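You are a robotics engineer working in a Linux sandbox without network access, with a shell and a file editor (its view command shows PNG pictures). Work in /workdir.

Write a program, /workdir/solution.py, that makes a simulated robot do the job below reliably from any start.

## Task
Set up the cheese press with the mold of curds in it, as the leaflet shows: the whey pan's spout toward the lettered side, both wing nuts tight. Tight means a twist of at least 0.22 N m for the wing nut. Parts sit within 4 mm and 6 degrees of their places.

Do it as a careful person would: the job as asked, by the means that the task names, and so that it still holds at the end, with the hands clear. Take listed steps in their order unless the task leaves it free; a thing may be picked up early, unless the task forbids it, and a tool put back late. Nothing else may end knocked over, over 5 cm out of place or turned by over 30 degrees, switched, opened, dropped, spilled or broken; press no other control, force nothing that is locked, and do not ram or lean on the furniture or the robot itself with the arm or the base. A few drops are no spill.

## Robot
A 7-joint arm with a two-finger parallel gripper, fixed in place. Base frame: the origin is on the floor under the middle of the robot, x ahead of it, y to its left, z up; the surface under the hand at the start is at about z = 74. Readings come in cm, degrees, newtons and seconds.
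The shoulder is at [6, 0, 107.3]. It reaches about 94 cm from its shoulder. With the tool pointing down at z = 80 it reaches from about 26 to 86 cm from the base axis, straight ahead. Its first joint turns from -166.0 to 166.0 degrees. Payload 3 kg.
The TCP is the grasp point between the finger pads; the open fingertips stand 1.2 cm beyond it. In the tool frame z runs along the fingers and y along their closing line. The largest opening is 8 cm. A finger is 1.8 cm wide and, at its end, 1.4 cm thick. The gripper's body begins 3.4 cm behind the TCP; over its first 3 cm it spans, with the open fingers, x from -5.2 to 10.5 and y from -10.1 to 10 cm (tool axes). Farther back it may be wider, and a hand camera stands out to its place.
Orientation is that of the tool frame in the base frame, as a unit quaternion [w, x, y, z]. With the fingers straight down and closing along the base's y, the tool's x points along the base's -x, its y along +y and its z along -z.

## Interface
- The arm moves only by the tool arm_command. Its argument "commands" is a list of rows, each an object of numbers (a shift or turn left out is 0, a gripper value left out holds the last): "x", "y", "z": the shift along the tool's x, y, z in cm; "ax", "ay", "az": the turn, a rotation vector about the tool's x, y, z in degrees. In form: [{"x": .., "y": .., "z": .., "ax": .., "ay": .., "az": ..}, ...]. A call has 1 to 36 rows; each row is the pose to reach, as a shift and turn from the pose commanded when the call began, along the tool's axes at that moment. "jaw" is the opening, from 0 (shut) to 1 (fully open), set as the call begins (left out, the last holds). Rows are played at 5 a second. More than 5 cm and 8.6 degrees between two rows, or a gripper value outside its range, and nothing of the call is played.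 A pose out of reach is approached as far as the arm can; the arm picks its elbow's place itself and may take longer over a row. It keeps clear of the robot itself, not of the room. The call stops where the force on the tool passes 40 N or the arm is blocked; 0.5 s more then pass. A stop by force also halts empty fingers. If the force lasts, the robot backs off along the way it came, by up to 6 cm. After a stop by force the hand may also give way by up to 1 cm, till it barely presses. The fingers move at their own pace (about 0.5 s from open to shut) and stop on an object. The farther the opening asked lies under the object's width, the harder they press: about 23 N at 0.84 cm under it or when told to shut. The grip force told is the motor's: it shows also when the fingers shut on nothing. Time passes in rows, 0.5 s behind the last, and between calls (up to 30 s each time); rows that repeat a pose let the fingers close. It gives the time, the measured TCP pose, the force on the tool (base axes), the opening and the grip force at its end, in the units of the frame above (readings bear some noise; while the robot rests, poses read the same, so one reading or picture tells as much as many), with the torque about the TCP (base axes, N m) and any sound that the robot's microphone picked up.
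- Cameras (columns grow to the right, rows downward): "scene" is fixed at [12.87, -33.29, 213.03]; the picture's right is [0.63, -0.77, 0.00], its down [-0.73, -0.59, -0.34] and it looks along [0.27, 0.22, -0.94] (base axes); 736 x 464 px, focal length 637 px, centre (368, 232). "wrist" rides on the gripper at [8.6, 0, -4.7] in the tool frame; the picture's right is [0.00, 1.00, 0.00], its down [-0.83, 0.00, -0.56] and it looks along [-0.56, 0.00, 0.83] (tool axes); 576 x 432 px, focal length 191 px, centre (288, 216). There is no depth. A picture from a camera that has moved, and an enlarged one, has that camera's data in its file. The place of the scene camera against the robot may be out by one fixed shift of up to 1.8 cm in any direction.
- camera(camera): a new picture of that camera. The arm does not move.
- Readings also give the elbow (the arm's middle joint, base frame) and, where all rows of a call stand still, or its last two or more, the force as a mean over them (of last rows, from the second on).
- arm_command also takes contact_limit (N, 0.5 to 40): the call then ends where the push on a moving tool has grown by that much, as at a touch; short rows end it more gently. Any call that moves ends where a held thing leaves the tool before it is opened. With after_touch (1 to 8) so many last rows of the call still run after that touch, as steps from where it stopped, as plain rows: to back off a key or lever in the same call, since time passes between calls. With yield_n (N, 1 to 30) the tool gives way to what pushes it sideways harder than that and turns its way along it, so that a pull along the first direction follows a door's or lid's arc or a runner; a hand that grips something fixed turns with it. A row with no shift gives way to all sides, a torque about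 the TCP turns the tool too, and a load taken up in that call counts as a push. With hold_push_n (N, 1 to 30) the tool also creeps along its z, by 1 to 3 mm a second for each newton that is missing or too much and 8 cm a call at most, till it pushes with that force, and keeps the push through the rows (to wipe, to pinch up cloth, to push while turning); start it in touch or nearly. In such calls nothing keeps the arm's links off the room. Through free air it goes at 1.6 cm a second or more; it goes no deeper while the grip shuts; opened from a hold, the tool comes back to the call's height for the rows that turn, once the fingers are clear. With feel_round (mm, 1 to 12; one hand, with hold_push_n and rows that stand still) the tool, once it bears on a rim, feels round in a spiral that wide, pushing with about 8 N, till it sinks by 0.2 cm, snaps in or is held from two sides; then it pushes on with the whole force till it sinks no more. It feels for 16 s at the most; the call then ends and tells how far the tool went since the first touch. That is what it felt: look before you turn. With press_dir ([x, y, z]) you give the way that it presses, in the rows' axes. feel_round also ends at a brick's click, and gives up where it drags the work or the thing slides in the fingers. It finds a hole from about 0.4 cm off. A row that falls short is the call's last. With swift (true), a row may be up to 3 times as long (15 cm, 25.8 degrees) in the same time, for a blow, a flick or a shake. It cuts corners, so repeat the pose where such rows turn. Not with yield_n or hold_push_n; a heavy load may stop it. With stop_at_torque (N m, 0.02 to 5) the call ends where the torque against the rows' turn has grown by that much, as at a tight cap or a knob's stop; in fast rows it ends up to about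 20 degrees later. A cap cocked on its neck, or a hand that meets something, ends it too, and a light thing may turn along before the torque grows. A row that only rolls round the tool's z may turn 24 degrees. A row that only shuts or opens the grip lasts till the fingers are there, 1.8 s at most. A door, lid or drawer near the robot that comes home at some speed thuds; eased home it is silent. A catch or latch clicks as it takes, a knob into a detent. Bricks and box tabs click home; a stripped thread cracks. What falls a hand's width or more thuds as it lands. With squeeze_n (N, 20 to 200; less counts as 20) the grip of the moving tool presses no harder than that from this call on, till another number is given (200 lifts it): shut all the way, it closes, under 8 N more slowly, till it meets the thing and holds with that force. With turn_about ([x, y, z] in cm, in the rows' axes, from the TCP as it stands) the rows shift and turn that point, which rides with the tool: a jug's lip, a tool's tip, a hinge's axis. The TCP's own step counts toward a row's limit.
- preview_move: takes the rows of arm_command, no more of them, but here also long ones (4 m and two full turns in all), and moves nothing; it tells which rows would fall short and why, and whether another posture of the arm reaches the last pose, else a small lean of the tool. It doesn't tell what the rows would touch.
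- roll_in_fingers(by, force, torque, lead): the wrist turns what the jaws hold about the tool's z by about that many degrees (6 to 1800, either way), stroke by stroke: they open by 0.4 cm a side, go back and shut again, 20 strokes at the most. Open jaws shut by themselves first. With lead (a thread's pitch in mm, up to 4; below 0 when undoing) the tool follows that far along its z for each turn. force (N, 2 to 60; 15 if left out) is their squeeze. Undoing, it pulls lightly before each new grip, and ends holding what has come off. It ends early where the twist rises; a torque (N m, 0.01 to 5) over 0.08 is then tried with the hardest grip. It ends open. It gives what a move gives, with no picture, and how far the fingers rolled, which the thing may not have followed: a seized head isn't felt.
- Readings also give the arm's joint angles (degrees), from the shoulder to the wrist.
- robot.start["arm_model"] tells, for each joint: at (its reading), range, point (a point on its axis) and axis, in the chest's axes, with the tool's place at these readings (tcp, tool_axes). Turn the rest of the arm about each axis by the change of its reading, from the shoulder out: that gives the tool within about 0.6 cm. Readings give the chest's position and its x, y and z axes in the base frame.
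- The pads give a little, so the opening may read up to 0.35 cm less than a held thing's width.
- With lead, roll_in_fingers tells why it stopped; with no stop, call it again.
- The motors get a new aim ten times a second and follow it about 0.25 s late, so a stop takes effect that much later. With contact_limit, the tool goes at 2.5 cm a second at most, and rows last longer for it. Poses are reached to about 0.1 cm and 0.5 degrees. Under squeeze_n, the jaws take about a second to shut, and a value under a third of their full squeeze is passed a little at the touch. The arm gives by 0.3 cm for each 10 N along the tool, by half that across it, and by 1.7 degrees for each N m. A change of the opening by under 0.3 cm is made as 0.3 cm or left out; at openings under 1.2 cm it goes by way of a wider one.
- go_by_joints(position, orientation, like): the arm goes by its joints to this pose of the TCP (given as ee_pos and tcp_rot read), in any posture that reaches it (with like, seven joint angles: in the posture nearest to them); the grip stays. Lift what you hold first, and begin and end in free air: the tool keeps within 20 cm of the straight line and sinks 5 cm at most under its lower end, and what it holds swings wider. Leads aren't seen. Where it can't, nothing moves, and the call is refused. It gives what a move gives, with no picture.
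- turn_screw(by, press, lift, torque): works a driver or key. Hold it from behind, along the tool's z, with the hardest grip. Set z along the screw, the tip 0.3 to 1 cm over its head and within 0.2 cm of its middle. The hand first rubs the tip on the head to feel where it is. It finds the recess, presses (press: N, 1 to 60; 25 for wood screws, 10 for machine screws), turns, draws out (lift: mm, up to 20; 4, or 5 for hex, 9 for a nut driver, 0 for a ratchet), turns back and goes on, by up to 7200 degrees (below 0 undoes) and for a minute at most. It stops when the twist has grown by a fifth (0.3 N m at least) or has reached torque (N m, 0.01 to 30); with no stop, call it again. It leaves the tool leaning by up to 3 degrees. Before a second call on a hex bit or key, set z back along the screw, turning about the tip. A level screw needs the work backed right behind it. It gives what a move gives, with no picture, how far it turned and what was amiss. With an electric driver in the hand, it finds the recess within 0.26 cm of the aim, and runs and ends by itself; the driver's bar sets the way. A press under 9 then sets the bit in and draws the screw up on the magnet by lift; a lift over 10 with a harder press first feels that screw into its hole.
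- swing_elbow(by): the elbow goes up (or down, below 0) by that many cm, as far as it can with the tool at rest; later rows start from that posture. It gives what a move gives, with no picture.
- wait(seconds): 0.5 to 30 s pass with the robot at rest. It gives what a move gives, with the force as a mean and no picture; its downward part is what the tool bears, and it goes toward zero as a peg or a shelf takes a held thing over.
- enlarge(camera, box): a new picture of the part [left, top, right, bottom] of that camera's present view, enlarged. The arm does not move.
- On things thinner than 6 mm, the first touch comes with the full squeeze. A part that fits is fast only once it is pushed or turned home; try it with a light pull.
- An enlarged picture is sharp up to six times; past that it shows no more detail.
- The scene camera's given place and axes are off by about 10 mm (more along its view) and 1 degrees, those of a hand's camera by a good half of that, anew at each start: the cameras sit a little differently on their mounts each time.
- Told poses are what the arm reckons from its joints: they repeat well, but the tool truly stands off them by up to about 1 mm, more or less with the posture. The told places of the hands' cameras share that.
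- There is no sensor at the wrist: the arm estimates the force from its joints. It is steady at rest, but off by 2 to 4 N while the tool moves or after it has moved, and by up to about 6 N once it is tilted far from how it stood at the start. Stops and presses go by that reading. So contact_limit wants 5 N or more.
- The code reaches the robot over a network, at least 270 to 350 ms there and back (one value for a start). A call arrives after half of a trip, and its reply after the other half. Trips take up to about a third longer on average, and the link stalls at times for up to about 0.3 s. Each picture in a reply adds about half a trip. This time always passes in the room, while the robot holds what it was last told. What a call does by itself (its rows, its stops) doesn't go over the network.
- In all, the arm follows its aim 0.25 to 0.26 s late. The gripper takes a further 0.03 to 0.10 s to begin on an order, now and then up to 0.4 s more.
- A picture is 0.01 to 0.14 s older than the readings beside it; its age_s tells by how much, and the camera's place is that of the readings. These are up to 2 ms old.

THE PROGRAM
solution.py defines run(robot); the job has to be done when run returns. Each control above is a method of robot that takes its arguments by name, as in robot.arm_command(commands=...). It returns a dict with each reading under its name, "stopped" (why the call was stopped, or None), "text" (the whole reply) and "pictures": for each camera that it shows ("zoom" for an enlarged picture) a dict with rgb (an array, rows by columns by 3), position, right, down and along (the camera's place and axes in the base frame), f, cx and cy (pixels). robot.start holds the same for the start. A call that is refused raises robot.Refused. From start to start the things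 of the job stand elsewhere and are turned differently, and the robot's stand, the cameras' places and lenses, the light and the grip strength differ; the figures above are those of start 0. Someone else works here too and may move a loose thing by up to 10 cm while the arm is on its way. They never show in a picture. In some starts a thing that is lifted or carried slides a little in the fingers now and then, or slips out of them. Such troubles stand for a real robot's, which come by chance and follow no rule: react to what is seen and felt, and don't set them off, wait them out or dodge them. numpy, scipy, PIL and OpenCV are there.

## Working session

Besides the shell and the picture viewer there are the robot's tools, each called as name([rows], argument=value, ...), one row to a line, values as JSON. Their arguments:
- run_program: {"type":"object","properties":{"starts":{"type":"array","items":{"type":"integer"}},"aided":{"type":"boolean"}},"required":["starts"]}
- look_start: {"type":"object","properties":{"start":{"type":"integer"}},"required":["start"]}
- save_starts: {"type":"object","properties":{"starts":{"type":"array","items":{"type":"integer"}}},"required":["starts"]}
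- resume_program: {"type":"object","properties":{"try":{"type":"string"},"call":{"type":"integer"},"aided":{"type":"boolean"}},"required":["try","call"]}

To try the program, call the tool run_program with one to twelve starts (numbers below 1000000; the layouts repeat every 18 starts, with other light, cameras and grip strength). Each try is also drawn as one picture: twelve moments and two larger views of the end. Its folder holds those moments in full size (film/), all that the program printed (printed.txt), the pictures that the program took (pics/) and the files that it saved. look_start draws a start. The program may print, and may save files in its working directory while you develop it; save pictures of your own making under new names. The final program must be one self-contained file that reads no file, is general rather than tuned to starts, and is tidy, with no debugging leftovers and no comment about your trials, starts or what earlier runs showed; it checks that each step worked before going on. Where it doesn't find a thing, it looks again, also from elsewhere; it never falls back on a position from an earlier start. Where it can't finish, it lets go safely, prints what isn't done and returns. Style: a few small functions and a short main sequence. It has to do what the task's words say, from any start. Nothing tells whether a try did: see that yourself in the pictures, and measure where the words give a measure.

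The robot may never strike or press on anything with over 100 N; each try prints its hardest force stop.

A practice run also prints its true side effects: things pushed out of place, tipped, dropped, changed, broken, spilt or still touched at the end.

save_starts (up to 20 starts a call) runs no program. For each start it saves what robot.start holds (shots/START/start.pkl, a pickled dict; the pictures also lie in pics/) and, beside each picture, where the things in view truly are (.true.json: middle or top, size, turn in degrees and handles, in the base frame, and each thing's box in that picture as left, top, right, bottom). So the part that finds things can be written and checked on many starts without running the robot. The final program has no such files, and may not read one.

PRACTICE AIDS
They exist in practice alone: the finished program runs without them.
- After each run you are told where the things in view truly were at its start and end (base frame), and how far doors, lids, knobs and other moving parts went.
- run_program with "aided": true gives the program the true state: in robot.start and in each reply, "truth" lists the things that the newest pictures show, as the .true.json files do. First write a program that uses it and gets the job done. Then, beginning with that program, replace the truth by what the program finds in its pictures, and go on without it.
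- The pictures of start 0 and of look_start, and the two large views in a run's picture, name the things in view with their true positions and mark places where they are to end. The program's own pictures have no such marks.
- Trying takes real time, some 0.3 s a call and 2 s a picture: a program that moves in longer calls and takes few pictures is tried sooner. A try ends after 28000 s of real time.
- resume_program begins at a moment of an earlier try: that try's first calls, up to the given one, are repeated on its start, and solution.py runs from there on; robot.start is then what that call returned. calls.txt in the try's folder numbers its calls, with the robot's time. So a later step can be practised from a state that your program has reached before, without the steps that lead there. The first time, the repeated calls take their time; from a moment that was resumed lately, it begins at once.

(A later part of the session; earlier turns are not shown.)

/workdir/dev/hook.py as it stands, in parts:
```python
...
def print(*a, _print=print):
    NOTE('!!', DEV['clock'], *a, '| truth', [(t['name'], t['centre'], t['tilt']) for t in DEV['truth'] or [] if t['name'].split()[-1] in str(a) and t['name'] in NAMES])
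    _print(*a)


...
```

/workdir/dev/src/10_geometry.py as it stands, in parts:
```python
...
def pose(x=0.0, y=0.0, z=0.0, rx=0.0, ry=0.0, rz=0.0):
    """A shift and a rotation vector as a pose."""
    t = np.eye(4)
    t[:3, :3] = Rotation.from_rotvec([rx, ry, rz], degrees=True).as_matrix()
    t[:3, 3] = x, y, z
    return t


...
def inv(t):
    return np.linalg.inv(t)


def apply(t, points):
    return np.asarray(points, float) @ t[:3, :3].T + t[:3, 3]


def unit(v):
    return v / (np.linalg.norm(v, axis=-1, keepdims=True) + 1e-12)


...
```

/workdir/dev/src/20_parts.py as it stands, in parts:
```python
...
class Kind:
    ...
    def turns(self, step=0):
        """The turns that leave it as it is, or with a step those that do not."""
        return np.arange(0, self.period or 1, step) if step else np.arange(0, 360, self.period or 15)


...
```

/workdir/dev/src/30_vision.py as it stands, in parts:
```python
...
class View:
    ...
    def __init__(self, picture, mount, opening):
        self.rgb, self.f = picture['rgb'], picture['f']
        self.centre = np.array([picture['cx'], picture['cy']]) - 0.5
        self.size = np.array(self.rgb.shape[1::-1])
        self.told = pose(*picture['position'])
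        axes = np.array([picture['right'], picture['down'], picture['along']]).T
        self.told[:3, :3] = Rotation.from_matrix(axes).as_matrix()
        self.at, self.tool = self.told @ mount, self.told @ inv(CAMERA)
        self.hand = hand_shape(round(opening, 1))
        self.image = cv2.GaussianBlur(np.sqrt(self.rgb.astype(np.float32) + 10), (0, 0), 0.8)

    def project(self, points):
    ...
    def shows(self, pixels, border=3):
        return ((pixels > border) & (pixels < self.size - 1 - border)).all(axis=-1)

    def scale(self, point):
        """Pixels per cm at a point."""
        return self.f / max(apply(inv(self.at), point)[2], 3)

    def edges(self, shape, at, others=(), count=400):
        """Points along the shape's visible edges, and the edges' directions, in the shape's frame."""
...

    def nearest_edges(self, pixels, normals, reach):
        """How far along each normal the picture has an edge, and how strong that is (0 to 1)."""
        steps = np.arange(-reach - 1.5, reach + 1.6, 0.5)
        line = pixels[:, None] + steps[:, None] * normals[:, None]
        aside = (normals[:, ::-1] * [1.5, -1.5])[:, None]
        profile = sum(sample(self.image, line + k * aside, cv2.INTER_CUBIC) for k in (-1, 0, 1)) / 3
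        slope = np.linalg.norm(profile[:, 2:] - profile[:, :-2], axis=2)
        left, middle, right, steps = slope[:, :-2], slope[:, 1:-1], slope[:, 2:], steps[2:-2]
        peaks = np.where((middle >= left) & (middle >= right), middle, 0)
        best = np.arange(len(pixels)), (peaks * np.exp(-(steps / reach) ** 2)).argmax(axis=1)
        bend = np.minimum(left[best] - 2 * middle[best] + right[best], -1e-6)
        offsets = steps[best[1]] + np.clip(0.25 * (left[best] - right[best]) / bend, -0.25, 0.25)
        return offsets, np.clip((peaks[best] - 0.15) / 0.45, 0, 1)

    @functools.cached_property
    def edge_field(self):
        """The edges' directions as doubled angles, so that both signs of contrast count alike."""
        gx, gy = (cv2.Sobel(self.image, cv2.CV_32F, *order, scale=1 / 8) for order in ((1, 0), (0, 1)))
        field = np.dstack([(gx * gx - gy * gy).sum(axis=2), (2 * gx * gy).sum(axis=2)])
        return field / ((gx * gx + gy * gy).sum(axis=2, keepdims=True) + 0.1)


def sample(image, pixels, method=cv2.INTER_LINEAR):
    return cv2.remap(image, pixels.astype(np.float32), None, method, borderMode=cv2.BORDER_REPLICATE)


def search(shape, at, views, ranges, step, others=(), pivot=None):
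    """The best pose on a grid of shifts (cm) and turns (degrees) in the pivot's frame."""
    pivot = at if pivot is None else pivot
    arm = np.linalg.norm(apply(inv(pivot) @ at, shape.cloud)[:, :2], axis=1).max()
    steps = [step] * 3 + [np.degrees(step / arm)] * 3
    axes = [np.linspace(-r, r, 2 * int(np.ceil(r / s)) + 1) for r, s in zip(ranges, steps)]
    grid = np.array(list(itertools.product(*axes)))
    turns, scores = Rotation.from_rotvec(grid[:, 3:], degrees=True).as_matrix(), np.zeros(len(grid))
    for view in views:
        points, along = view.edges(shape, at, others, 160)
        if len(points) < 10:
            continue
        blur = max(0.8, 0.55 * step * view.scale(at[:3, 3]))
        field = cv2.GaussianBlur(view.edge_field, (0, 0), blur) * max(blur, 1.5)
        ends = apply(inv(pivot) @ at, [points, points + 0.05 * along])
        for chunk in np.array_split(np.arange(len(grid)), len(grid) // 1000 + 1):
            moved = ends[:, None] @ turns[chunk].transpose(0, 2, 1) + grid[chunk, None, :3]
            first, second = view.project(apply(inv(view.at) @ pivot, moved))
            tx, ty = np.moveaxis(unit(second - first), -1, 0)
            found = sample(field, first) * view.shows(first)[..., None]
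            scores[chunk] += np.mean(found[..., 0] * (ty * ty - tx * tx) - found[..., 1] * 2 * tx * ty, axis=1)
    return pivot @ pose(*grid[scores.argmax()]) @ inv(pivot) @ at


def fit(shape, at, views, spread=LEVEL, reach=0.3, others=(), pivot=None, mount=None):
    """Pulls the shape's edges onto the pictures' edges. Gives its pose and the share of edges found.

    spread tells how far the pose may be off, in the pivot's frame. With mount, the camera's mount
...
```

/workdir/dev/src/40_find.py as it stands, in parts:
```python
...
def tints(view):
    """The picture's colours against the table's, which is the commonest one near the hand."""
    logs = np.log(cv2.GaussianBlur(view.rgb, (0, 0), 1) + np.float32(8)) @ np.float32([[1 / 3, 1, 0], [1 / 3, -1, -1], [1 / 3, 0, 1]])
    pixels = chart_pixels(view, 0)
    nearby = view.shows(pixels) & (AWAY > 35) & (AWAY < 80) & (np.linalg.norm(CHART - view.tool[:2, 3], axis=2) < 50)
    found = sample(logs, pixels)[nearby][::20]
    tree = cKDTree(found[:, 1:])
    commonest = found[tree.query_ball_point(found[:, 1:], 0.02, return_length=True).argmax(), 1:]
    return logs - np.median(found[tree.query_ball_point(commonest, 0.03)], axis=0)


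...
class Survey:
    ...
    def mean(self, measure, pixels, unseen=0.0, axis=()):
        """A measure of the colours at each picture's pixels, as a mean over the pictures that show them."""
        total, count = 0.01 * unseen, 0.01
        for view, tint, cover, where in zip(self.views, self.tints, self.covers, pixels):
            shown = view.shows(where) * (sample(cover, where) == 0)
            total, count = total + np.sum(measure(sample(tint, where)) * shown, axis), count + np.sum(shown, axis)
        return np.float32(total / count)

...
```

```bash
cd /workdir; python3 dev/rep.py 025; for s in 36 49; do echo; cat runs/025_start$s/printed.txt | tail -5; tail -8 runs/025_start$s/log.txt | cut -c1-200; tail -2 runs/025_start$s/calls.txt | cut -c1-200; done; free -g
```

```text
== 025_start36 layout 0 real []
   seats  | twists  | strokes 0 | parks 0 rakes 0 | seeks []
== 025_start38 layout 2 real ['938']
   seats 0.01 0.13 -0.02 0.03 0.03 -0.3 -0.3 -0.08 0.01 | twists  | strokes 9 | parks 2 rakes 1 | seeks ['mold', 'wing nut', 'wing nut', 'wing nut', 'wing nut', 'wing nut', 'wing nut', 'wing nut', 'wing nut']
   !! 189.7 Again: the mold is not where it was. | truth [('cheese mold', [61.1, 19.8, 78.1], 0)]
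   SOUND    #424 948s    2  60  36] stopped in row 4: the held thing left the tool; the commande ['heard: thud']
   !! 947.9 Again: the arm did not arrive (stopped in row 4: the held thing left the tool). 
    FIND wing nut LYING [-0.07 70.92] 41 err 0.13
   !! 977.2 Again: the wing nut is not where it was. | truth [('wing nut', [57.1, 36.1, 97.1], 0), ('wing nut', [-0.1, 70.8, 75.2], 180)]
   !! 1064.3 Again: the wing nut is not to be seen. | truth [('wing nut', [57.1, 36.1, 97.1], 0), ('wing nut', [-0.1, 70.8, 75.2], 180)]
   !! 1153.1 Again: the wing nut is not to be seen. | truth [('wing nut', [57.1, 36.1, 97.1], 0), ('wing nut', [-0.1, 70.8, 75.2], 180)]
   !! 1243.1 Again: the wing nut is not to be seen. | truth [('wing nut', [57.1, 36.1, 97.1], 0), ('wing nut', [-0.1, 70.8, 75.2], 180)]
   !! 1332.2 Again: the wing nut is not to be seen. | truth [('wing nut', [57.1, 36.1, 97.1], 0), ('wing nut', [-0.1, 70.8, 75.2], 180)]
   !! 1357.2 Again: the wing nut is not where it was. | truth [('wing nut', [57.1, 36.1, 97.1], 0), ('wing nut', [-0.1, 70.8, 75.2], 180)]
   !! 1437.6 Again: the wing nut is not to be seen. | truth [('wing nut', [57.1, 36.1, 97.1], 0), ('wing nut', [-0.1, 70.8, 75.2], 180)]
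   !! 1528.4 Again: the wing nut is not to be seen. | truth [('wing nut', [57.1, 36.1, 97.1], 0), ('wing nut', [-0.1, 70.8, 75.2], 180)]
   !! 1528.4 Not done: the wing nut is not in its place. | truth [('wing nut', [57.1, 36.1, 97.1], 0), ('wing nut', [-0.1, 70.8, 75.2], 180)]
== 025_start40 layout 4 real ['1140']
   seats 0.05 0.11 -0.03 0.01 0.01 -0.3 -0.3 -0.11 -0.01 0.0 | twists 1.33@95.82 0.18@95.76 0.55@95.77 0.8@95.73 0.19@95.74 0.64@95.75 0.81@95.74 0.62@95.77 | strokes 32 | parks 1 rakes 0 | seeks []
    FIND press  [38.27 32.88] 136 err 1.64
== 025_start41 layout 5 real ['1175']
   seats -0.3 0.08 -0.04 0.03 -0.0 -0.3 -0.3 -0.05 0.03 0.05 | twists 0.83@95.83 0.18@95.76 0.5@95.76 0.52@95.77 0.91@95.76 | strokes 28 | parks 0 rakes 1 | seeks ['whey pan', 'follower disc']
    FIND press  [35.64 44.8 ] -69 err 1.75
   !! 111.0 Again: the whey pan is not between the fingers. | truth [('whey pan', [8.7, 57.9, 75.0], 0)]
   !! 276.2 Again: the arm did not arrive (stopped in row 3: the held thing left the tool). 
== 025_start44 layout 8 real ['1249']
   seats 0.02 0.06 -0.02 0.01 0.0 -0.3 -0.3 -0.07 -0.02 -0.04 | twists 0.5@95.83 0.76@95.77 0.83@95.73 1.01@95.77 | strokes 28 | parks 2 rakes 0 | seeks ['top bar', 'wing nut', 'wing nut']
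   SOUND    #248 520s  -20  62 -73] stopped in row 7: the held thing left the tool; the commande ['heard: thud']
   !! 520.5 Again: the arm did not arrive (stopped in row 7: the held thing left the tool). 
   SOUND    #380 819s   22  74  41] stopped in row 7: the held thing left the tool; the commande ['heard: thud']
   !! 818.8 Again: the arm did not arrive (stopped in row 7: the held thing left the tool). 
   !! 921.4 Again: the arm did not arrive (stopped in row 3: the held thing left the tool). 
== 025_start48 layout 12 real ['1252']
   seats 0.05 0.05 -0.01 0.01 0.05 -0.3 -0.3 -0.3 -0.04 0.05 | twists 0.22@95.71 0.77@95.77 0.63@95.76 0.28@95.71 0.5@95.76 0.35@95.72 0.61@95.78 | strokes 45 | parks 0 rakes 0 | seeks []
== 025_start49 layout 13 real []
   seats  | twists  | strokes 0 | parks 0 rakes 0 | seeks []
== 025_start50 layout 14 real ['1265']
   seats 0.04 0.12 0.02 0.01 0.01 -0.3 6.62 6.63 6.72 4.23 4.48 6.75 -0.3 -0.05 -0.04 -0.02 | twists 0.68@95.81 0.18@95.75 1.09@95.76 0.19@95.74 0.83@95.75 0.2@95.72 1.28@95.73 0.63@95.71 0.46@95.77 | strokes 32 | parks 1 rakes 0 | seeks []
   !! 524.7 Again: the spring does not go into its place. | truth [('press spring', [55.2, 5.3, 92.5], 0), ('press spring', [36.7, 7.2, 99.6], 14)]
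== 025_start51 layout 15 real ['1109']
   seats -0.0 0.07 0.02 0.02 0.0 -0.3 -0.3 -0.3 -0.03 -0.03 | twists 0.6@95.8 0.18@95.75 0.78@95.74 0.21@95.7 0.93@95.74 0.65@95.69 1.14@95.74 | strokes 30 | parks 0 rakes 0 | seeks []
== 025_start52 layout 16 real ['1315']
   seats 0.1 0.09 0.0 -0.0 0.02 -0.3 -0.3 -0.3 0.01 0.01 | twists 0.22@95.75 0.88@95.73 0.81@95.75 0.72@95.74 | strokes 32 | parks 1 rakes 1 | seeks []

> find_parts
   #27 59s arm 29 [-12.14 -18.02 -16.06   0.15  -0.29 138.23]  -> [ 35.96  23.09 122.03] F [ 1.2  0.6 -0.7] M [-0.17  0.06 -0.07] w 7.99 0.0 [ -6 -40  31 128  19  88 -20]  
   #28 62s go_ 0   -> [ 36.04  23.18 121.96] F [-1.2 -1.8  1.6] M [ 0.19 -0.22 -0.06] w 7.99 0.0 [ 37 -32   0 128   0  84   0]  
   #36 68s arm 9 [  5.83 -20.11  -0.01   0.17   0.18  32.09]  -> [ 43.67   3.62 121.96] F [-0.9  0.4 -2.2] M [-0.1  -0.18  0.03] w 7.99 0.2 [ 22 -34 -12 128  -7  85   7]  
   #37 70s go_ 0   -> [ 43.79   3.72 121.96] F [-1.2 -0.6  1.7] M [-0.08 -0.21  0.05] w 7.99 0.0 [  6 -32  -1 128   0  84   0]  
   #45 76s arm 9 [  5.85 -20.13  -0.04   0.17  -0.17  32.1 ]  -> [ 40.   -16.94 122.02] F [0.1 0.3 0. ] M [-0.12 -0.02  0.13] w 7.99 0.1 [ -9 -33 -13 128  -7  85   7]  
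   #46 78s go_ 0   -> [ 40.06 -16.93 121.93] F [ 0.  -0.4  1. ] M [-0.09 -0.06  0.11] w 7.99 0.1 [-27 -32   0 128   0  84   0]  
 SURVEY 2
52 81.2 s enlarge
53 81.8 s enlarge

> find_parts
   #29 58s arm 29 [-12.2  -18.15 -15.88  -0.17   0.27 138.47]  -> [ 37.83  21.12 121.84] F [1.7 0.9 0.5] M [-0.02  0.27  0.07] w 8.0 0.0 [-10 -39  31 127  19  88 -19]  
   #30 60s go_ 0   -> [ 37.81  21.02 121.99] F [ 0.6 -0.1  0.4] M [0.07 0.05 0.11] w 8.0 0.0 [ 31 -32   2 128   1  84  -1]  
   #38 66s arm 9 [  5.76 -20.17   0.07  -0.03   0.14  31.96]  -> [ 44.08   0.9  121.88] F [ 1.2 -0.3  0.3] M [0.   0.08 0.04] w 8.0 0.0 [ 15 -33 -10 128  -6  84   5]  
   #39 68s go_ 0   -> [ 44.06   0.96 121.95] F [0.7 0.4 0.6] M [-0.01  0.12  0.04] w 8.0 0.1 [  2 -32   0 128   0  84   0]  
   #47 74s arm 9 [  5.83 -20.13   0.06  -0.16  -0.04  32.21]  -> [ 38.71 -19.34 121.89] F [ 2.1  1.2 -0.7] M [-0.03  0.25  0.13] w 8.0 0.0 [-14 -33 -13 128  -7  85   7]  
   #48 75s go_ 0   -> [ 38.78 -19.3  121.97] F [ 0.7 -0.4  0. ] M [0.14 0.16 0.1 ] w 8.0 0.3 [-30 -32  -1 128   0  84   0]  
 SURVEY 2
54 77.9 s enlarge
55 78.3 s enlarge
               total        used        free      shared  buff/cache   available
Mem:               3           0           3           0           0           3
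Swap:              0           0           0
```

```bash
cd /workdir; cp -r dev/src dev/src_v2; python3 - <<'EOF'
p='/workdir/dev/src/30_vision.py'; s=open(p).read()
s=s.replace('''        self.image = cv2.GaussianBlur(np.sqrt(self.rgb.astype(np.float32) + 10), (0, 0), 0.8)
''','')
s=s.replace('''    def nearest_edges(self, pixels, normals, reach):''','''    def patch(self, pixels, margin):
        """The smoothed part of the picture round some pixels, and the pixel of its corner."""
        low, high = np.clip([pixels.min(axis=0) - margin - 6, pixels.max(axis=0) + margin + 6], 0, self.size - 1).astype(int)
        part = self.rgb[low[1]:high[1] + 1, low[0]:high[0] + 1]
        return cv2.GaussianBlur(np.sqrt(part + np.float32(10)), (0, 0), 0.8), low

    def nearest_edges(self, pixels, normals, reach):''')
s=s.replace('''        line = pixels[:, None] + steps[:, None] * normals[:, None]
''','''        image, corner = self.patch(pixels, reach + 3)
        line = pixels[:, None] - corner + steps[:, None] * normals[:, None]
''')
s=s.replace("sample(self.image, line","sample(image, line")
old=s[s.index("    @functools.cached_property\n    def edge_field"):s.index("def sample(")]
s=s.replace(old,'''
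def edge_field(image, blur):
    """The edges' directions as doubled angles, so that both signs of contrast count alike."""
    field, power = np.zeros((*image.shape[:2], 2), np.float32), 0.1
    for channel in range(3):
        gx, gy = (cv2.Sobel(image[..., channel], cv2.CV_32F, *order, scale=1 / 8) for order in ((1, 0), (0, 1)))
        field[..., 0] += gx * gx - gy * gy
        field[..., 1] += 2 * gx * gy
        power += gx * gx + gy * gy
    field *= (max(blur, 1.5) / power)[..., None]
    return cv2.GaussianBlur(field, (0, 0), blur, dst=field)


''')
old=s[s.index("    turns, scores = Rotation"):s.index("    return pivot @ pose(*grid[scores.argmax()])")]
s=s.replace(old,'''    turns, scores = Rotation.from_rotvec(grid[:, 3:], degrees=True).as_matrix(), np.zeros(len(grid))

    def pixels(view, points, chunk):
        moved = apply(inv(pivot) @ at, points) @ turns[chunk].transpose(0, 2, 1) + grid[chunk, None, :3]
        return view.pixels(apply(pivot, moved))

    for view in views:
        points, along = view.edges(shape, at, others, 160)
        if len(points) < 10:
            continue
        blur = max(0.8, 0.55 * step * view.scale(at[:3, 3]))
        box = list(itertools.product(*zip(points.min(axis=0), points.max(axis=0))))
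        image, corner = view.patch(pixels(view, box, slice(None)).reshape(-1, 2), 3 * blur)
        field = edge_field(image, blur)
        for chunk in np.array_split(np.arange(len(grid)), len(grid) // 500 + 1):
            first = pixels(view, points, chunk)
            tx, ty = np.moveaxis(unit(pixels(view, points + 0.05 * along, chunk) - first), -1, 0)
            found = sample(field, first - corner) * view.shows(first)[..., None]
            scores[chunk] += np.mean(found[..., 0] * (ty * ty - tx * tx) - found[..., 1] * 2 * tx * ty, axis=1)
''')
open(p,'w').write(s)
p='/workdir/dev/src/40_find.py'; s=open(p).read()
s=s.replace('''    """The picture's colours against the table's, which is the commonest one near the hand."""
    logs = np.log(cv2.GaussianBlur(view.rgb, (0, 0), 1) + np.float32(8)) @''','''    """The picture's colours, at half its size, against the table's, which is the commonest one near the hand."""
    logs = np.log(cv2.pyrDown(view.rgb) + np.float32(8)) @''')
s=s.replace("found = sample(logs, pixels)[nearby]","found = sample(logs, pixels / 2)[nearby]")
s=s.replace("measure(sample(tint, where))","measure(sample(tint, where / 2))")
open(p,'w').write(s)
EOF
python3 dev/t7.py runs/025_start36/sv2.pkl; grep -n 'SURVEY\|FIND' runs/025_start40/log.txt | head -14;  python3 dev/t7.py runs/025_start40/sv2.pkl
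```

```text
import peak 108 now 102 MB 0.6 s
views peak 135 now 133 MB 0.8 s
survey peak 170 now 156 MB 0.9 s
leaflet [ 78.8  -20.58] peak 189 now 171 MB 8.2 s
whey pan [38.93 33.35] peak 189 now 170 MB 12.2 s
mold [ 42.04 -18.18] peak 189 now 161 MB 13.9 s
pressure bar [54.65 34.76] peak 189 now 168 MB 15.3 s
top bar [62.16 27.38] peak 189 now 170 MB 16.6 s
follower disc [ 40.6 -40.1] peak 189 now 163 MB 17.0 s
pusher block [45.03 49.22] peak 189 now 160 MB 17.4 s
wing nut [ 58.88 -32.1 ] peak 189 now 166 MB 18.3 s
wing nut [ 61.02 -21.72] peak 189 now 164 MB 18.9 s
spring [59.73 -9.48] peak 189 now 160 MB 19.7 s
spring [34.71 -6.98] peak 189 now 160 MB 20.4 s
scenery peak 189 now 160 MB 20.4 s
2: SURVEY 1
3: FIND press  [38.27 32.88] 136 err 1.64
25: SURVEY 2
26: FIND leaflet  [79.06 39.68] -42 err 99.0
27: FIND whey pan  [19.65 49.11] -31 err 0.14
28: FIND mold  [57.56 21.98] 0 err 0.06
29: FIND pressure bar  [29.24 63.02] 108 err 0.1
30: FIND top bar  [50.22 56.25] 25 err 0.05
31: FIND follower disc  [56.85  2.95] 0 err 0.07
32: FIND pusher block  [ 5.16 57.02] 0 err 0.05
33: FIND wing nut  [69.17 17.61] 17 err 0.04
34: FIND wing nut  [54.   36.86] 26 err 0.04
35: FIND spring  [33.32 20.15] 0 err 0.05
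36: FIND spring  [75.99  2.06] 0 err 0.04
import peak 108 now 102 MB 0.6 s
views peak 134 now 134 MB 0.7 s
survey peak 171 now 158 MB 0.9 s
leaflet [79.06 39.68] peak 182 now 161 MB 8.1 s
whey pan [19.64 49.11] peak 182 now 168 MB 11.8 s
mold [57.56 21.98] peak 182 now 161 MB 13.6 s
pressure bar [29.24 63.02] peak 182 now 169 MB 14.9 s
top bar [50.22 56.25] peak 182 now 169 MB 16.8 s
follower disc [56.85  2.95] peak 182 now 161 MB 17.3 s
pusher block [ 5.16 57.02] peak 182 now 161 MB 17.6 s
wing nut [69.16 17.61] peak 182 now 164 MB 18.5 s
wing nut [54.   36.86] peak 182 now 164 MB 19.2 s
spring [33.32 20.15] peak 182 now 161 MB 19.8 s
spring [75.99  2.06] peak 182 now 161 MB 20.4 s
scenery peak 182 now 161 MB 20.5 s
```

```bash
cd /workdir; echo 41; awk '/> reach whey/{c++} c>=1' runs/025_start41/log.txt | grep -v 'moved.*sv' | cut -c1-210 | head -44; grep 'cheese press q' runs/025_start41/log.txt | cut -c1-140 | awk 'NR>4' | head -12
```

```text
41
> reach whey pan g2 seat cost 0.8 sw 0
   #57 87s arm 27 [14.3  51.95 17.95 -4.99 11.4  45.06]  -> [  4.77  57.11 103.97] F [0.  2.6 0.5] M [-0.2   0.02  0.07] w 8.01 0.1 [ 45   5  45 120  10  52 103]  
   #58 89s go_ 0   -> [  4.87  57.19 103.82] F [-1.   0.3 -0.8] M [ 0.04 -0.14 -0.01] w 8.01 0.0 [ 74   4  14 119  13  53 100]  
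   #59 91s go_ 0   -> [  4.87  57.19 103.81] F [-0.2  0.5 -1.6] M [ 0.04 -0.1   0.06] w 8.01 0.0 [ 87   4   1 119  14  53 100]  
   #60 93s arm 2 [0. 0. 0. 0. 0. 0.] {'jaw': 0.25} -> [  4.89  57.19 103.8 ] F [-0.1  0.4 -1.6] M [ 0.05 -0.09  0.07] w 2.0 0.0 100  
 fit p37 whey pan q 0.75 at [ 6.98 62.91 74.  ] tilt 0.0 moved [-0.   -0.03  0.    0.    0.   -0.02] err [ 0.05 -0.04  0.  ] 0.2 true tilt 0
   #62 104s arm 36 [-4.42  0.11 21.13 -0.13 -0.08  0.18] {'contact_limit': 12} -> [ 4.86 57.29 82.16] F [-1.3  0.7 -0.8] M [-0.06 -0.16  0.09] w 2.0 0.1 [ 87  27   3 124  22  27  90]  
 fit p38 whey pan q 0.77 at [ 7.04 62.9  74.  ] tilt 0.0 moved [-0.06 -0.01  0.    0.    0.   -0.02] err [ 0.11 -0.05  0.  ] 0.2 true tilt 0
   #64 108s arm 7 [-0.72  0.01  3.41  0.03 -0.08 -0.25] {'contact_limit': 12} -> [ 4.91 57.35 78.69] F [-1.2  1.   0.5] M [-0.11 -0.12  0.06] w 2.0 0.0 89  
   #65 110s arm 5 [-0.52  0.    2.45 -0.   -0.    0.  ] {'contact_limit': 8} -> [ 4.87 57.28 76.2 ] F [-0.5  0.7 -0.3] M [-0.09 -0.03  0.12] w 2.0 0.2 88  
   #66 111s arm 2 [0. 0. 0. 0. 0. 0.] {'jaw': 0.0, 'squeeze_n': 200} -> [ 4.9  57.28 76.21] F [-2.1  1.2 -1.4] M [-0.08 -0.15  0.1 ] w 0.0 24.8 88  
!! 111.0 Again: the whey pan is not between the fingers. | truth [('whey pan', [8.7, 57.9, 75.0], 0)]
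> recover 
   #67 113s arm 2 [0. 0. 0. 0. 0. 0.] {'jaw': 0.25} -> [ 4.9  57.27 76.21] F [-2.1  1.2 -1.4] M [-0.1  -0.15  0.1 ] w 2.0 0.1 88  
   #68 116s arm 10 [  5.73   0.   -26.97  -0.    -0.    -0.  ]  -> [  4.8   57.29 103.8 ] F [-0.5  1.4 -1. ] M [-0.13 -0.02 -0.07] w 2.0 0.0 [ 86   4   2 119  14  53 100]  
> seek whey pan
   #69 122s arm 26 [  -0.2     0.32   -8.4    11.39   -8.15 -108.41]  -> [  6.67  56.88 111.99] F [ 1.   2.2 -0.4] M [-0.2   0.    0.01] w 2.0 0.1 [ 82   2   8 109   0  69   0]  
 SURVEY 3
 FIND whey pan  [ 8.27 56.29] 160 err 0.15
> reach whey pan g24 seat cost 0.9 sw 0
   #77 136s arm 23 [ -4.1   -6.41   8.29   0.04  -0.   108.68]  -> [ 13.12  60.92 103.69] F [-0.1  0.8 -1.2] M [-0.04 -0.1   0.06] w 2.0 0.0 [ 88  13  -5 107   1  60 102]  
   #78 137s arm 2 [0. 0. 0. 0. 0. 0.] {'jaw': 0.25} -> [ 13.13  60.91 103.69] F [-0.1  0.6 -1.1] M [-0.03 -0.09  0.03] w 2.0 0.1 102  
 fit p46 whey pan q 0.65 at [ 8.3  56.27 74.  ] tilt 0.0 moved [-0.03  0.01  0.    0.    0.   -0.07] err [ 0.16 -0.08  0.  ] 0.4 true tilt 0
   #80 148s arm 36 [-0.03  0.06 21.51 -0.08 -0.01  0.19] {'contact_limit': 12} -> [13.3  60.96 82.12] F [-0.8  0.6  1.4] M [-0.02 -0.02 -0.01] w 2.0 0.1 [ 88  32  -5 113   4  35 101]  
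 fit p47 whey pan q 0.66 at [ 8.28 56.26 74.  ] tilt 0.0 moved [0.02 0.02 0.   0.   0.   0.04] err [ 0.14 -0.09  0.  ] 0.4 true tilt 0
   #82 151s arm 7 [ 0.11 -0.12  3.45  0.11  0.41 -0.23] {'contact_limit': 12} -> [13.19 60.95 78.72] F [-0.7 -0.3 -1.1] M [ 0.16 -0.09 -0.02] w 2.0 0.0 100  
   #83 153s arm 6 [-0.   0.   2.5  0.  -0.   0. ] {'contact_limit': 8} -> [13.17 60.92 76.17] F [0.  0.8 1. ] M [-0.07 -0.09  0.01] w 2.0 0.2 100  
   #84 154s arm 2 [0. 0. 0. 0. 0. 0.] {'jaw': 0.0, 'squeeze_n': 200} -> [13.16 60.92 76.19] F [0.1 1.7 1.8] M [-0.17 -0.04 -0.05] w 0.26 32.0 99  
   #85 156s arm 3 [ 0.  0. -3.  0. -0. -0.]  -> [13.21 60.91 79.24] F [-0.1  0.  -2.4] M [ 0.1  -0.18  0.08] w 0.26 31.9 100  
 fit p48 whey pan q 0.7 at [ 8.35 56.29 76.95] tilt 0.37 moved [-0.    0.07  0.01 -0.3  -0.22 -0.42] err [ 0.08 -0.05  0.05] -0.1 true tilt 1
 fit p48 whey pan q 0.59 at [ 8.49 56.24 76.76] tilt 1.4 moved [ 0.04  0.06 -0.01 -0.29 -0.25 -0.45] err [ 0.23 -0.1  -0.14] -0.1 true tilt 1
   #87 160s arm 10 [ -0.02   0.03 -26.11  -0.    -0.    -0.  ]  -> [ 13.26  60.84 105.38] F [-1.3  0.8 -3. ] M [-0.04 -0.27 -0.05] w 0.26 31.8 [ 87  12  -4 106   1  62 102]  
   #88 167s arm 28 [ -19.01   -7.91    0.02   -0.01    0.08 -131.87]  -> [ 28.58  47.03 105.2 ] F [-0.6  1.2 -0.8] M [-0.06  0.06  0.07] w 0.26 31.9 [ 69  -3  -4 125   0  58 -48]  
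 fit p49 whey pan q 0.74 at [ 35.37  46.48 102.9 ] tilt 0.8 moved [-0.03 -0.01  0.11 -0.55  0.29  0.14] err [0.04 0.16 0.1 ] 0.6 true tilt 1
 fit p49 whey pan q 0.76 at [ 35.41  46.37 102.89] tilt 0.94 moved [-0.03  0.   -0.07 -0.5   0.16  0.05] err [0.08 0.05 0.09] 0.7 true tilt 1
 fit p50 cheese press q 0.85 at [35.43 46.5  74.  ] tilt 0.0 moved [-0.02  0.01  0.    0.    0.    0.03] err [ 0.16 -0.    0.  ] -0.4 true tilt 0
> put 
   #91 179s arm 36 [ 0.08 -0.16 23.19  0.79 -0.11 -0.04] {'contact_limit': 12} -> [28.68 47.11 82.02] F [ 1.   0.6 -0.9] M [-0.09  0.22  0.1 ] w 0.26 31.6 [ 72  22  -7 133   6  25 -52]  
 fit p52 whey pan q 0.68 at [35.5  46.53 79.75] tilt 0.31 moved [ 0.   -0.01  0.02  0.16 -0.16  0.02] err [0.07 0.11 0.05] 0.6 true tilt 1
 fit p52 whey pan q 0.72 at [35.53 46.37 79.71] tilt 2.06 moved [ 0.09 -0.01 -0.11 -0.55 -1.31 -0.04] err [ 0.1  -0.05  0.01] 0.6 true tilt 1
   #94 182s arm 2 [ 0.    0.08  0.96 -0.15  0.27 -0.07] {'contact_limit': 12} -> [28.59 47.1  81.01] F [ 0.6  0.6 -2.3] M [-0.01  0.21  0.05] w 0.26 32.4 -52  
   #95 184s arm 5 [ 0.    0.01  1.7  -0.   -0.   -0.  ] {'contact_limit': 7} -> [28.62 47.06 79.59] F [-0.2  0.8  4.2] M [-0.51  0.06 -0.01] w 0.26 32.2 -52  
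seat whey pan -0.3
   #96 186s arm 2 [0. 0. 0. 0. 0. 0.] {'jaw': 0.25} -> [28.64 47.05 79.46] F [0.6 0.8 2.4] M [-0.19  0.15  0.06] w 1.98 0.6 -52  
 fit p50 cheese press q 0.85 at [35.43 46.5  74.  ] tilt 0.0 moved [-0.02  0.01  0.    0.    0.    0.03] err [ 0.16 -0.    0.  ] -0.4 true t
 fit p53 cheese press q 0.92 at [35.45 46.52 74.  ] tilt 0.0 moved [-0.01  0.03  0.    0.    0.   -0.08] err [0.18 0.02 0.  ] -0.4 true tilt
 fit p59 cheese press q 0.93 at [35.42 46.48 74.  ] tilt 0.0 moved [ 0.03 -0.04  0.    0.    0.    0.01] err [ 0.15 -0.02  0.  ] -0.4 true t
 fit p60 cheese press q 0.95 at [35.43 46.49 74.  ] tilt 0.0 moved [-0.    0.01  0.    0.    0.   -0.05] err [ 0.16 -0.01  0.  ] -0.5 true t
 fit p62 cheese press q 0.96 at [35.42 46.5  74.  ] tilt 0.0 moved [-0.01 -0.    0.    0.    0.    0.04] err [ 0.15 -0.    0.  ] -0.4 true t
 fit p78 cheese press q 0.89 at [35.45 46.48 74.  ] tilt 0.0 moved [0.03 0.02 0.   0.   0.   0.01] err [ 0.18 -0.02  0.  ] -0.4 true tilt 0
 fit p79 cheese press q 0.92 at [35.45 46.5  74.  ] tilt 0.0 moved [-0.01  0.01  0.    0.    0.   -0.01] err [ 0.18 -0.    0.  ] -0.4 true t
 fit p81 cheese press q 0.93 at [35.45 46.5  74.  ] tilt 0.0 moved [ 0.    0.01  0.    0.    0.   -0.03] err [ 0.18 -0.    0.  ] -0.5 true t
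 fit p87 cheese press q 0.89 at [35.45 46.47 74.  ] tilt 0.0 moved [ 0.02 -0.01  0.    0.    0.    0.06] err [ 0.18 -0.03  0.  ] -0.4 true t
 fit p88 cheese press q 0.92 at [35.45 46.49 74.  ] tilt 0.0 moved [-0.02  0.01  0.    0.    0.   -0.05] err [ 0.18 -0.01  0.  ] -0.5 true t
 fit p90 cheese press q 0.92 at [35.42 46.48 74.  ] tilt 0.0 moved [-0.01 -0.04  0.    0.    0.    0.04] err [ 0.15 -0.02  0.  ] -0.4 true t
 fit p97 cheese press q 0.88 at [35.41 46.5  74.  ] tilt 0.0 moved [-0.02 -0.01  0.    0.    0.   -0.01] err [ 0.14 -0.    0.  ] -0.4 true t
```

```bash
cd /workdir; echo 50; awk '/> reach spring/{c++} c==2' runs/025_start50/log.txt | grep -v 'cheese press' | cut -c1-200 | head -42; echo 48; grep '^twist\|^> run_down\|^> tighten' runs/025_start48/log.txt | cut -c1-20 | paste -sd' '
```

```text
50
> reach spring g1 seat cost 0.3 sw 0
   #216 444s arm 2 [-0.02 -0.13 -4.82  0.    0.   -0.  ]  -> [ 55.32   5.42 103.85] F [-3.9 -0.3  0. ] M [ 0.08 -0.42 -0.27] w 4.0 0.0 -16  
   #217 448s arm 10 [ 19.29  -7.86   0.19   0.63  11.8  -21.06]  -> [ 40.92  -9.64 103.87] F [-1.  -0.6 -0.5] M [ 0.32 -0.11 -0.26] w 4.0 0.2 [ -2 -27  -9 149 -15  66 -47]  
   #218 449s arm 2 [0. 0. 0. 0. 0. 0.] {'jaw': 0.5} -> [ 40.93  -9.62 103.87] F [-1.2 -0.8 -0.6] M [ 0.33 -0.13 -0.25] w 4.0 0.1 -47  
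 fit p92 press spring q 0.45 at [40.75 -9.77 74.  ] tilt 0.0 moved [0.05 0.03 0.   0.   0.   0.  ] err [-0.15 -0.07  0.  ] 0.0 true tilt 0
   #220 459s arm 36 [-4.25 -0.1  20.01  0.22 -0.34  0.11] {'contact_limit': 12} -> [40.9  -9.69 83.47] F [-1.4 -0.3  2.2] M [ 0.33 -0.19 -0.27] w 4.0 0.1 [ -3   2 -11 158 -21  28 -40]  
 fit p93 press spring q 0.77 at [40.8  -9.77 74.  ] tilt 0.0 moved [ 0.05 -0.    0.    0.    0.    0.  ] err [-0.1  -0.07  0.  ] 0.0 true tilt 0
   #222 462s arm 8 [-0.72 -0.03  3.46  0.16  0.1   0.08] {'contact_limit': 12} -> [40.94 -9.8  79.88] F [-0.5 -1.   1.5] M [ 0.11 -0.2  -0.12] w 4.0 0.1 [ -3  10 -12 157 -25  21 -36]  
   #223 464s arm 5 [-0.52 -0.    2.45  0.   -0.   -0.  ] {'contact_limit': 8} -> [40.9  -9.8  77.44] F [-0.2 -1.   0.4] M [ 0.2  -0.1  -0.11] w 4.0 0.0 -34  
   #224 466s arm 2 [0. 0. 0. 0. 0. 0.] {'jaw': 0.0, 'squeeze_n': 200} -> [40.9  -9.79 77.44] F [-0.3 -1.   0.3] M [ 0.21 -0.1  -0.11] w 2.0 39.8 -34  
   #225 467s arm 3 [ 0.62 -0.   -2.93 -0.    0.    0.  ]  -> [40.88 -9.78 80.4 ] F [ 0.7 -1.1 -2.4] M [ 0.16  0.03 -0.13] w 2.0 40.7 -37  
 fit p94 press spring q 0.56 at [40.85 -9.76 76.9 ] tilt 0.36 moved [-0.08 -0.02  0.09  0.15  0.32  0.06] err [-0.05  0.04 -0.1 ] 0.0 true tilt 0
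 fit p94 press spring q 0.69 at [41.13 -9.42 77.11] tilt 14.46 moved [ 0.07  0.   -0.06 -0.15 -0.46 -0.06] err [0.23 0.38 0.11] -0.0 true tilt 0
   #227 471s arm 10 [  5.43  -0.12 -25.54   0.     0.    -0.  ]  -> [ 40.87  -9.77 106.49] F [-4.  -1.5 -1.3] M [ 0.23 -0.5  -0.13] w 2.0 39.9 [ -2 -29  -8 147 -15  69 -48]  
   #228 474s arm 8 [-8.79 15.24 -1.94 -1.53  0.01  5.93]  -> [ 36.52   7.37 106.56] F [-0.1 -1.   0.4] M [ 0.   -0.09 -0.31] w 2.0 40.0 [  8 -36   7 151  -1  75 -25]  
 fit p95 press spring q 0.76 at [ 36.87   7.72 103.26] tilt 15.71 moved [-0.05 -0.05 -0.03  0.19 -1.24 -0.  ] err [0.27 0.32 0.16] -0.0 true tilt 1
 fit p95 press spring q 0.76 at [ 37.25   8.14 103.09] tilt 21.11 moved [-0.04  0.01 -0.01 -0.31  0.37 -0.05] err [ 0.65  0.74 -0.01] -0.0 true tilt 1
> put 
   #231 478s arm 10 [-1.19  0.01  4.37 -0.08 15.71  1.04] {'contact_limit': 12} -> [ 36.74   7.57 102.  ] F [-0.6 -0.3  0. ] M [ 0.26 -0.19 -0.12] w 2.0 40.0 [  7 -21  12 146  -6  81 -18]  
 fit p98 press spring q 0.8 at [36.38  7.3  98.83] tilt 0.17 moved [ 0.07 -0.07 -0.15  0.12 -0.09 -0.08] err [-0.02  0.    0.53] -0.0 true tilt 16
 fit p98 press spring q 0.8 at [36.51  7.5  98.94] tilt 6.24 moved [ 0.25 -0.07 -0.21 -0.53  0.68 -1.24] err [0.11 0.2  0.64] 0.0 true tilt 16
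   #234 482s arm 3 [-0.46  0.01  1.03  0.1  -0.12  0.05] {'contact_limit': 12} -> [ 36.62   7.49 100.85] F [-1.  -0.2  0.8] M [ 0.25 -0.13 -0.31] w 2.0 40.3 -18  
   #235 483s arm 19 [-3.34  0.05  6.38 -0.    0.    0.  ] {'contact_limit': 7} -> [ 36.64   7.54 100.59] F [-0.3  0.3  1.4] M [ 0.17 -0.28 -0.22] w 2.0 40.0 [  7 -20  12 147  -6  78 -18] stopped in ro
seat spring 6.62
   #236 485s arm 1 [ 0.36 -0.   -0.69  0.    0.    0.  ]  -> [ 36.61   7.52 101.38] F [-0.4 -1.2 -1.6] M [ 0.2  -0.01 -0.26] w 2.0 40.0 -18  
   #237 486s arm 2 [ 0.22 -0.01 -0.45  0.08 -0.22  0.04] {'contact_limit': 12} -> [ 36.68   7.53 101.91] F [-0.2 -1.6 -1. ] M [ 0.23 -0.01 -0.33] w 2.0 39.4 -19  
 fit p100 press spring q 0.82 at [36.32  7.26 98.78] tilt 0.49 moved [ 0.06 -0.01 -0.03 -0.15 -0.05 -0.05] err [-0.08 -0.04  0.48] -0.0 true tilt 15
 fit p100 press spring q 0.8 at [36.49  7.48 98.86] tilt 6.93 moved [ 0.03  0.01 -0.07 -0.75  0.54 -1.03] err [0.09 0.18 0.56] -0.0 true tilt 15
   #240 489s arm 3 [-0.53  0.02  0.95  0.25  0.41  0.13] {'contact_limit': 12} -> [ 36.67   7.57 100.76] F [-0.5 -1.2  0.2] M [ 0.29 -0.09 -0.22] w 1.98 40.2 -18  
   #241 491s arm 19 [-3.35  0.07  6.37 -0.   -0.    0.  ] {'contact_limit': 7} -> [ 36.67   7.57 100.55] F [-1.2 -1.2  0.3] M [ 0.16 -0.15 -0.18] w 1.98 39.8 [  7 -20  12 147  -6  78 -18] stopped in r
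seat spring 6.63
   #242 492s arm 1 [ 0.36 -0.01 -0.68 -0.    0.   -0.  ]  -> [ 36.68   7.58 101.39] F [-1.1 -0.6 -1.3] M [-0.09 -0.17 -0.35] w 1.98 39.8 -18  
   #243 493s arm 2 [ 0.21 -0.02 -0.45 -0.05 -0.15 -0.02] {'contact_limit': 12} -> [ 36.67   7.57 101.82] F [-1.2 -0.5 -1. ] M [ 0.17 -0.08 -0.26] w 1.98 40.0 -18  
 fit p102 press spring q 0.81 at [36.25  7.22 98.78] tilt 0.21 moved [ 0.11 -0.01 -0.03 -0.02  0.12 -0.06] err [-0.05 -0.08  0.58] 0.0 true tilt 15
 fit p102 press spring q 0.84 at [36.44  7.48 98.8 ] tilt 6.32 moved [ 0.02  0.01 -0.04 -0.81  0.74 -1.53] err [0.14 0.18 0.6 ] -0.0 true tilt 15
   #246 497s arm 3 [-0.45  0.    0.99 -0.03 -0.21 -0.02] {'contact_limit': 12} -> [ 36.68   7.53 100.76] F [-1.4 -0.3  1.7] M [ 0.08 -0.28 -0.13] w 1.98 39.6 -18  
   #247 498s arm 19 [-3.34  0.07  6.38  0.    0.   -0.  ] {'contact_limit': 7} -> [ 36.71   7.53 100.56] F [-0.6 -0.5  0.9] M [ 0.06  0.05 -0.05] w 1.98 39.9 [  7 -20  12 148  -6  78 -18] stopped in r
seat spring 6.72
   #248 499s arm 1 [ 0.31 -0.01 -0.6   0.   -0.    0.  ]  -> [ 36.7    7.52 101.23] F [-0.7 -0.1 -2.2] M [ 0.03 -0.26 -0.12] w 1.98 39.6 -18  
   #249 501s arm 2 [ 0.13  0.04 -0.49 -0.02  0.22 -0.02] {'contact_limit': 12} -> [ 36.71   7.67 101.71] F [-0.3 -0.3 -1. ] M [ 0.04 -0.13 -0.2 ] w 1.98 39.8 -18  
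 fit p104 press spring q 0.83 at [36.28  7.29 98.73] tilt 0.31 moved [ 0.05 -0.   -0.03 -0.29  0.27 -0.16] err [-0.12 -0.11  0.63] 0.0 true tilt 15
 fit p104 press spring q 0.86 at [36.24  7.25 98.92] tilt 1.88 moved [ 0.44  0.   -0.29 -0.04 -1.64 -0.07] err [-0.16 -0.15  0.82] -0.0 true tilt 15
48
> run_down  twist 0.02 96.45 twist 0.0 96.43 twist 0.03 96.39 twist 0.01 96.3 twist 0.02 96.24 twist 0.03 96.18 twist 0.05 96.14 twist -0.12 96.05 twist -0.01 95.99 > run_down  twist 0.02 96.47 twist 0.02 96.47 twist 0.01 96.42 twist 0.03 96.36 twist 0.0 96.31 twist 0.01 96.25 twist 0.0 96.22 twist 0.02 96.23 twist 0.0 96.19 twist 0.01 96.18 twist 0.01 96.12 twist -0.01 96.07 twist 0.02 95.98 > tighten twist 0.02 95.94 twist -0.02 95.93 twist 0.03 95.93 twist 0.0 95.86 twist 0.05 95.89 twist 0.04 95.81 twist 0.05 95.86 twist -0.02 95.76 twist 0.03 95.86 twist 0.16 95.74 twist 0.06 95.83 twist -0.03 95.71 twist 0.11 95.82 twist 0.01 95.7 twist 0.17 95.8 twist 0.22 95.71 twist 0.77 95.77 twist 0.0 95.7 twist 0.63 95.76 twist 0.28 95.71 twist 0.5 95.76 twist 0.35 95.72 twist 0.61 95.78
```

```bash
cd /workdir; cat > dev/short.py <<'EOF'
import sys, re
for l in sys.stdin:
    l = re.sub(r'\s+', ' ', l.strip()).replace('[ ', '[').replace(' ]', ']').replace('. ', ' ').replace('-0 ', '0 ').replace('; the commanded pose is now the measured one', '')
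    l = l.replace("{'stop_at_torque': 0.3}", 'ST').replace("'contact_limit': ", 'CL').replace('the torque grew by the amount asked', 'TORQUE').replace('[0 0 0 0 0 0.] ', '').replace(' tilt 0.0', '')
    print(l[:int(sys.argv[1]) if len(sys.argv) > 1 else 170])
EOF
echo 48; awk '/^twist 0.01 96.25/{c=1} c' runs/025_start48/log.txt | head -44 | python3 dev/short.py; echo 41; grep -n 'cheese press q' runs/025_start41/log.txt | awk 'NR>16' | python3 dev/short.py 130 | awk '{print $1,$7,$9,$10,$11}' | paste -sd';'
```

```text
48
twist 0.01 96.25
> turn_nut
fit p143 wing nut q 0.88 at [28.22 38.99 96.22] moved [-0.01 0.07 -0.03 0 0 -0.33] err [0.02 0.09 0.02] 0.1 true tilt 0
#449 930s arm 11 [0 0 0 0 0 -207.2] -> [28.23 38.79 98.11] F [0.5 0.1 -1.3] M [-0.08 0.04 -0.12] w 6.83 0.1 [67 -10 -7 144 -2 45 -146]
#450 931s arm 1 [0.01 -0.03 0 -0.05 -0.15 0.05] -> [28.24 38.79 98.11] F [0.5 -0.1 -1.3] M [-0.05 0.04 -0.15] w 6.83 0.1 -146
#451 932s arm 2 {'jaw': 0.38} -> [28.24 38.81 98.14] F [0.7 -0.3 -1.3] M [-0.04 0.17 -0.22] w 3.03 0.1 -146
#452 935s arm 19 [0 0 0.07 0 0 206.79] ST -> [28.22 38.84 98.15] F [-0.3 -0.1 -0.3] M [0.13 0.02 -0.12] w 2.99 0.1 [62 -10 -2 144 -1 46 -102] stopped in row 5: TORQUE; th
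#453 936s arm 2 [0 0 0 0 0 1.] -> [28.23 38.85 98.14] F [-0.2 0.1 0.] M [-0.01 0.03 -0.17] w 2.99 0.1 -100
#454 938s arm 2 [0 0 0 0 0 1.] -> [28.23 38.85 98.14] F [0.4 -0.1 0.] M [-0.03 0.15 0.15] w 2.99 0.0 -100
#455 939s arm 2 [0 0 0 0 0 1.] -> [28.23 38.85 98.14] F [0.4 -0.3 -0.4] M [0.12 0.06 0.11] w 2.99 0.1 -98
#456 941s arm 2 [0 0 0 0 0 1.] -> [28.23 38.85 98.14] F [0.3 -0.7 -0.2] M [0.1 -0.05 0.02] w 2.99 0.1 -98
#457 942s arm 2 [0 0 0 0 0 1.] -> [28.23 38.85 98.14] F [0.2 -0.9 0.1] M [0.02 -0.11 0.11] w 2.99 0.0 -97
#458 944s arm 2 [0 0 0 0 0 1.] -> [28.23 38.85 98.15] F [0.2 -0.4 0.1] M [0.09 -0.12 0.07] w 2.99 0.1 -96
#459 945s arm 2 [0 0 0 0 0 1.] -> [28.23 38.85 98.14] F [0 -0.1 0.] M [0.11 -0.01 0.05] w 2.99 0.2 -95
#460 946s arm 2 [0 0 0 0 0 1.] -> [28.23 38.85 98.14] F [-0.2 -0.1 0.] M [0.06 -0.07 -0.07] w 2.99 0.1 -94
#461 948s arm 2 [0 0 0 0 0 1.] -> [28.23 38.85 98.14] F [0 0.3 0.4] M [-0.05 -0.2 -0.22] w 2.99 0.1 -93
#462 949s arm 2 [0 0 0 0 0 1.] -> [28.23 38.85 98.15] F [0.1 0.4 0.1] M [-0.15 -0.04 -0.11] w 2.99 0.1 -91
#463 951s arm 2 [0 0 0 0 0 1.] -> [28.23 38.85 98.15] F [0.1 0.3 0.4] M [-0.15 -0.1 -0.1] w 2.99 0.6 -91
#464 952s arm 2 [0 0 0 0 0 1.] -> [28.23 38.85 98.15] F [0 0.2 0.3] M [-0.05 -0.11 -0.17] w 2.99 0.1 -90
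#465 954s arm 2 {'jaw': 0.85} -> [28.23 38.85 98.15] F [0 0.3 0.1] M [-0.07 -0.13 -0.17] w 6.8 0.0 -90
twist 0.0 96.22
> turn_nut
fit p144 wing nut q 0.93 at [28.25 38.95 96.23] moved [-0.01 0.04 0.01 0 0 -0.56] err [0.05 0.05 0.03] 0.4 true tilt 0
#467 956s arm 2 [0 0 0 0 0 -27.05] -> [28.22 38.85 98.15] F [0.7 -0.3 0.5] M [-0.1 -0.16 -0.04] w 6.8 0.1 -116
#468 958s arm 1 [-0.01 0.03 0 0.31 0.04 -0.04] -> [28.23 38.85 98.14] F [0.6 -0.4 0.5] M [-0.1 -0.17 -0.02] w 6.8 0.0 -116
#469 959s arm 2 {'jaw': 0.38} -> [28.23 38.85 98.15] F [0.8 -0.3 0.5] M [-0.11 -0.16 -0.01] w 2.99 0.0 -116
#470 963s arm 16 [0 0 0.06 0 0 177.09] ST -> [28.2 38.83 98.12] F [0.1 -0.2 -0.6] M [-0.14 -0.12 -0.15] w 3.03 0.3 [45 -10 16 144 4 46 58]
#471 965s arm 2 {'jaw': 0.85} -> [28.2 38.83 98.12] F [0.3 -0.4 -0.3] M [-0.13 -0.14 -0.17] w 6.8 0.1 58
twist 0.02 96.23
> turn_nut
fit p145 wing nut q 0.89 at [28.22 39 96.19] moved [-0.06 0.09 -0.04 0 0 0.36] err [0.02 0.1 -0.01] -0.1 true tilt 0
#473 969s arm 11 [0 0 0 0 0 -206.81] -> [28.16 38.85 98.04] F [-0.3 0.8 0.4] M [-0.06 0.15 -0.16] w 6.8 0.2 [64 -10 -3 144 -1 45 -147]
#474 970s arm 1 [-0.02 -0.03 0.01 0.13 -0.01 0.01] -> [28.17 38.84 98.04] F [-0.1 0.7 0.5] M [-0.09 0.17 -0.16] w 6.8 0.0 -146
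#475 972s arm 2 {'jaw': 0.38} -> [28.17 38.84 98.04] F [-0.1 0.8 0.4] M [-0.09 0.16 -0.14] w 2.99 0.0 -146
#476 976s arm 19 [0 0 0.07 0 0 206.58] ST -> [28.18 38.87 98.04] F [0 0.5 -0.1] M [-0.08 -0.1 -0.19] w 2.99 0.1 [55 -10 6 144 1 45 -59] stopped in row 9: TORQUE; the c
#477 977s arm 2 [0 0 0 0 0 1.] -> [28.17 38.87 98.04] F [0.1 1 0.1] M [-0.16 -0.05 -0.12] w 2.99 0.0 -58
#478 978s arm 2 [0 0 0 0 0 1.] -> [28.17 38.87 98.04] F [0.1 0.9 0.] M [-0.09 0.02 -0.01] w 2.99 0.0 -58
#479 980s arm 2 [0 0 0 0 0 1.] -> [28.17 38.87 98.04] F [0 0.3 -0.3] M [-0.1 0.01 -0.02] w 2.99 0.0 -57
#480 981s arm 2 [0 0 0 0 0 1.] -> [28.17 38.88 98.04] F [0 0.2 -0.5] M [-0.03 0.15 -0.16] w 2.99 0.2 -56
#481 983s arm 2 [0 0 0 0 0 1.] -> [28.17 38.87 98.04] F [-0.1 0.4 -0.8] M [-0.07 0.14 -0.03] w 3.03 0.7 -55
#482 984s arm 2 [0 0 0 0 0 1.] -> [28.17 38.88 98.04] F [0 0.5 -0.2] M [-0.05 0.25 -0.01] w 3.03 0.2 -54
#483 986s arm 2 [0 0 0 0 0 1.] -> [28.17 38.88 98.04] F [0.2 0.4 0.1] M [-0.04 0.14 0.] w 3.03 0.4 -52
#484 987s arm 2 [0 0 0 0 0 1.] -> [28.17 38.88 98.04] F [0.2 0.4 0.] M [-0.05 0.04 -0.09] w 3.03 0.7 -52
#485 988s arm 2 [0 0 0 0 0 1.] -> [28.17 38.88 98.04] F [0.4 0.7 -0.4] M [-0.19 0.07 -0.05] w 3.03 0.2 -51
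41
238: 0.96 [35.42 46.48 74.];260: 0.89 [35.44 46.47 74.];263: 0.89 [35.48 46.48 74.];271: 0.88 [35.45 46.48 74.];291: 0.91 [35.44 46.46 74.];294: 0.92 [35.45 46.46 74.];302: 0.91 [35.42 46.48 74.];340: 0.19 [35.43 46.54 74.];341: 0.95 [35.66 43.48 74.];342: 0.99 [35.67 43.48 74.];345: 0.98 [35.68 43.46 74.];353: 0.97 [35.66 43.48 74.];373: 0.92 [35.69 43.42 74.];482: 0.93 [35.67 43.44 74.];577: 0.97 [35.73 43.47 74.];592: 0.88 [35.71 43.48 74.];608: 0.97 [35.73 43.45 74.];624: 0.87 [35.69 43.47 74.];640: 0.96 [35.69 43.45 74.];656: 0.94 [35.69 43.45 74.];673: 0.98 [35.71 43.45 74.];699: 0.94 [35.71 43.45 74.];713: 0.98 [35.72 43.46 74.];728: 0.93 [35.7 43.45 74.]
```

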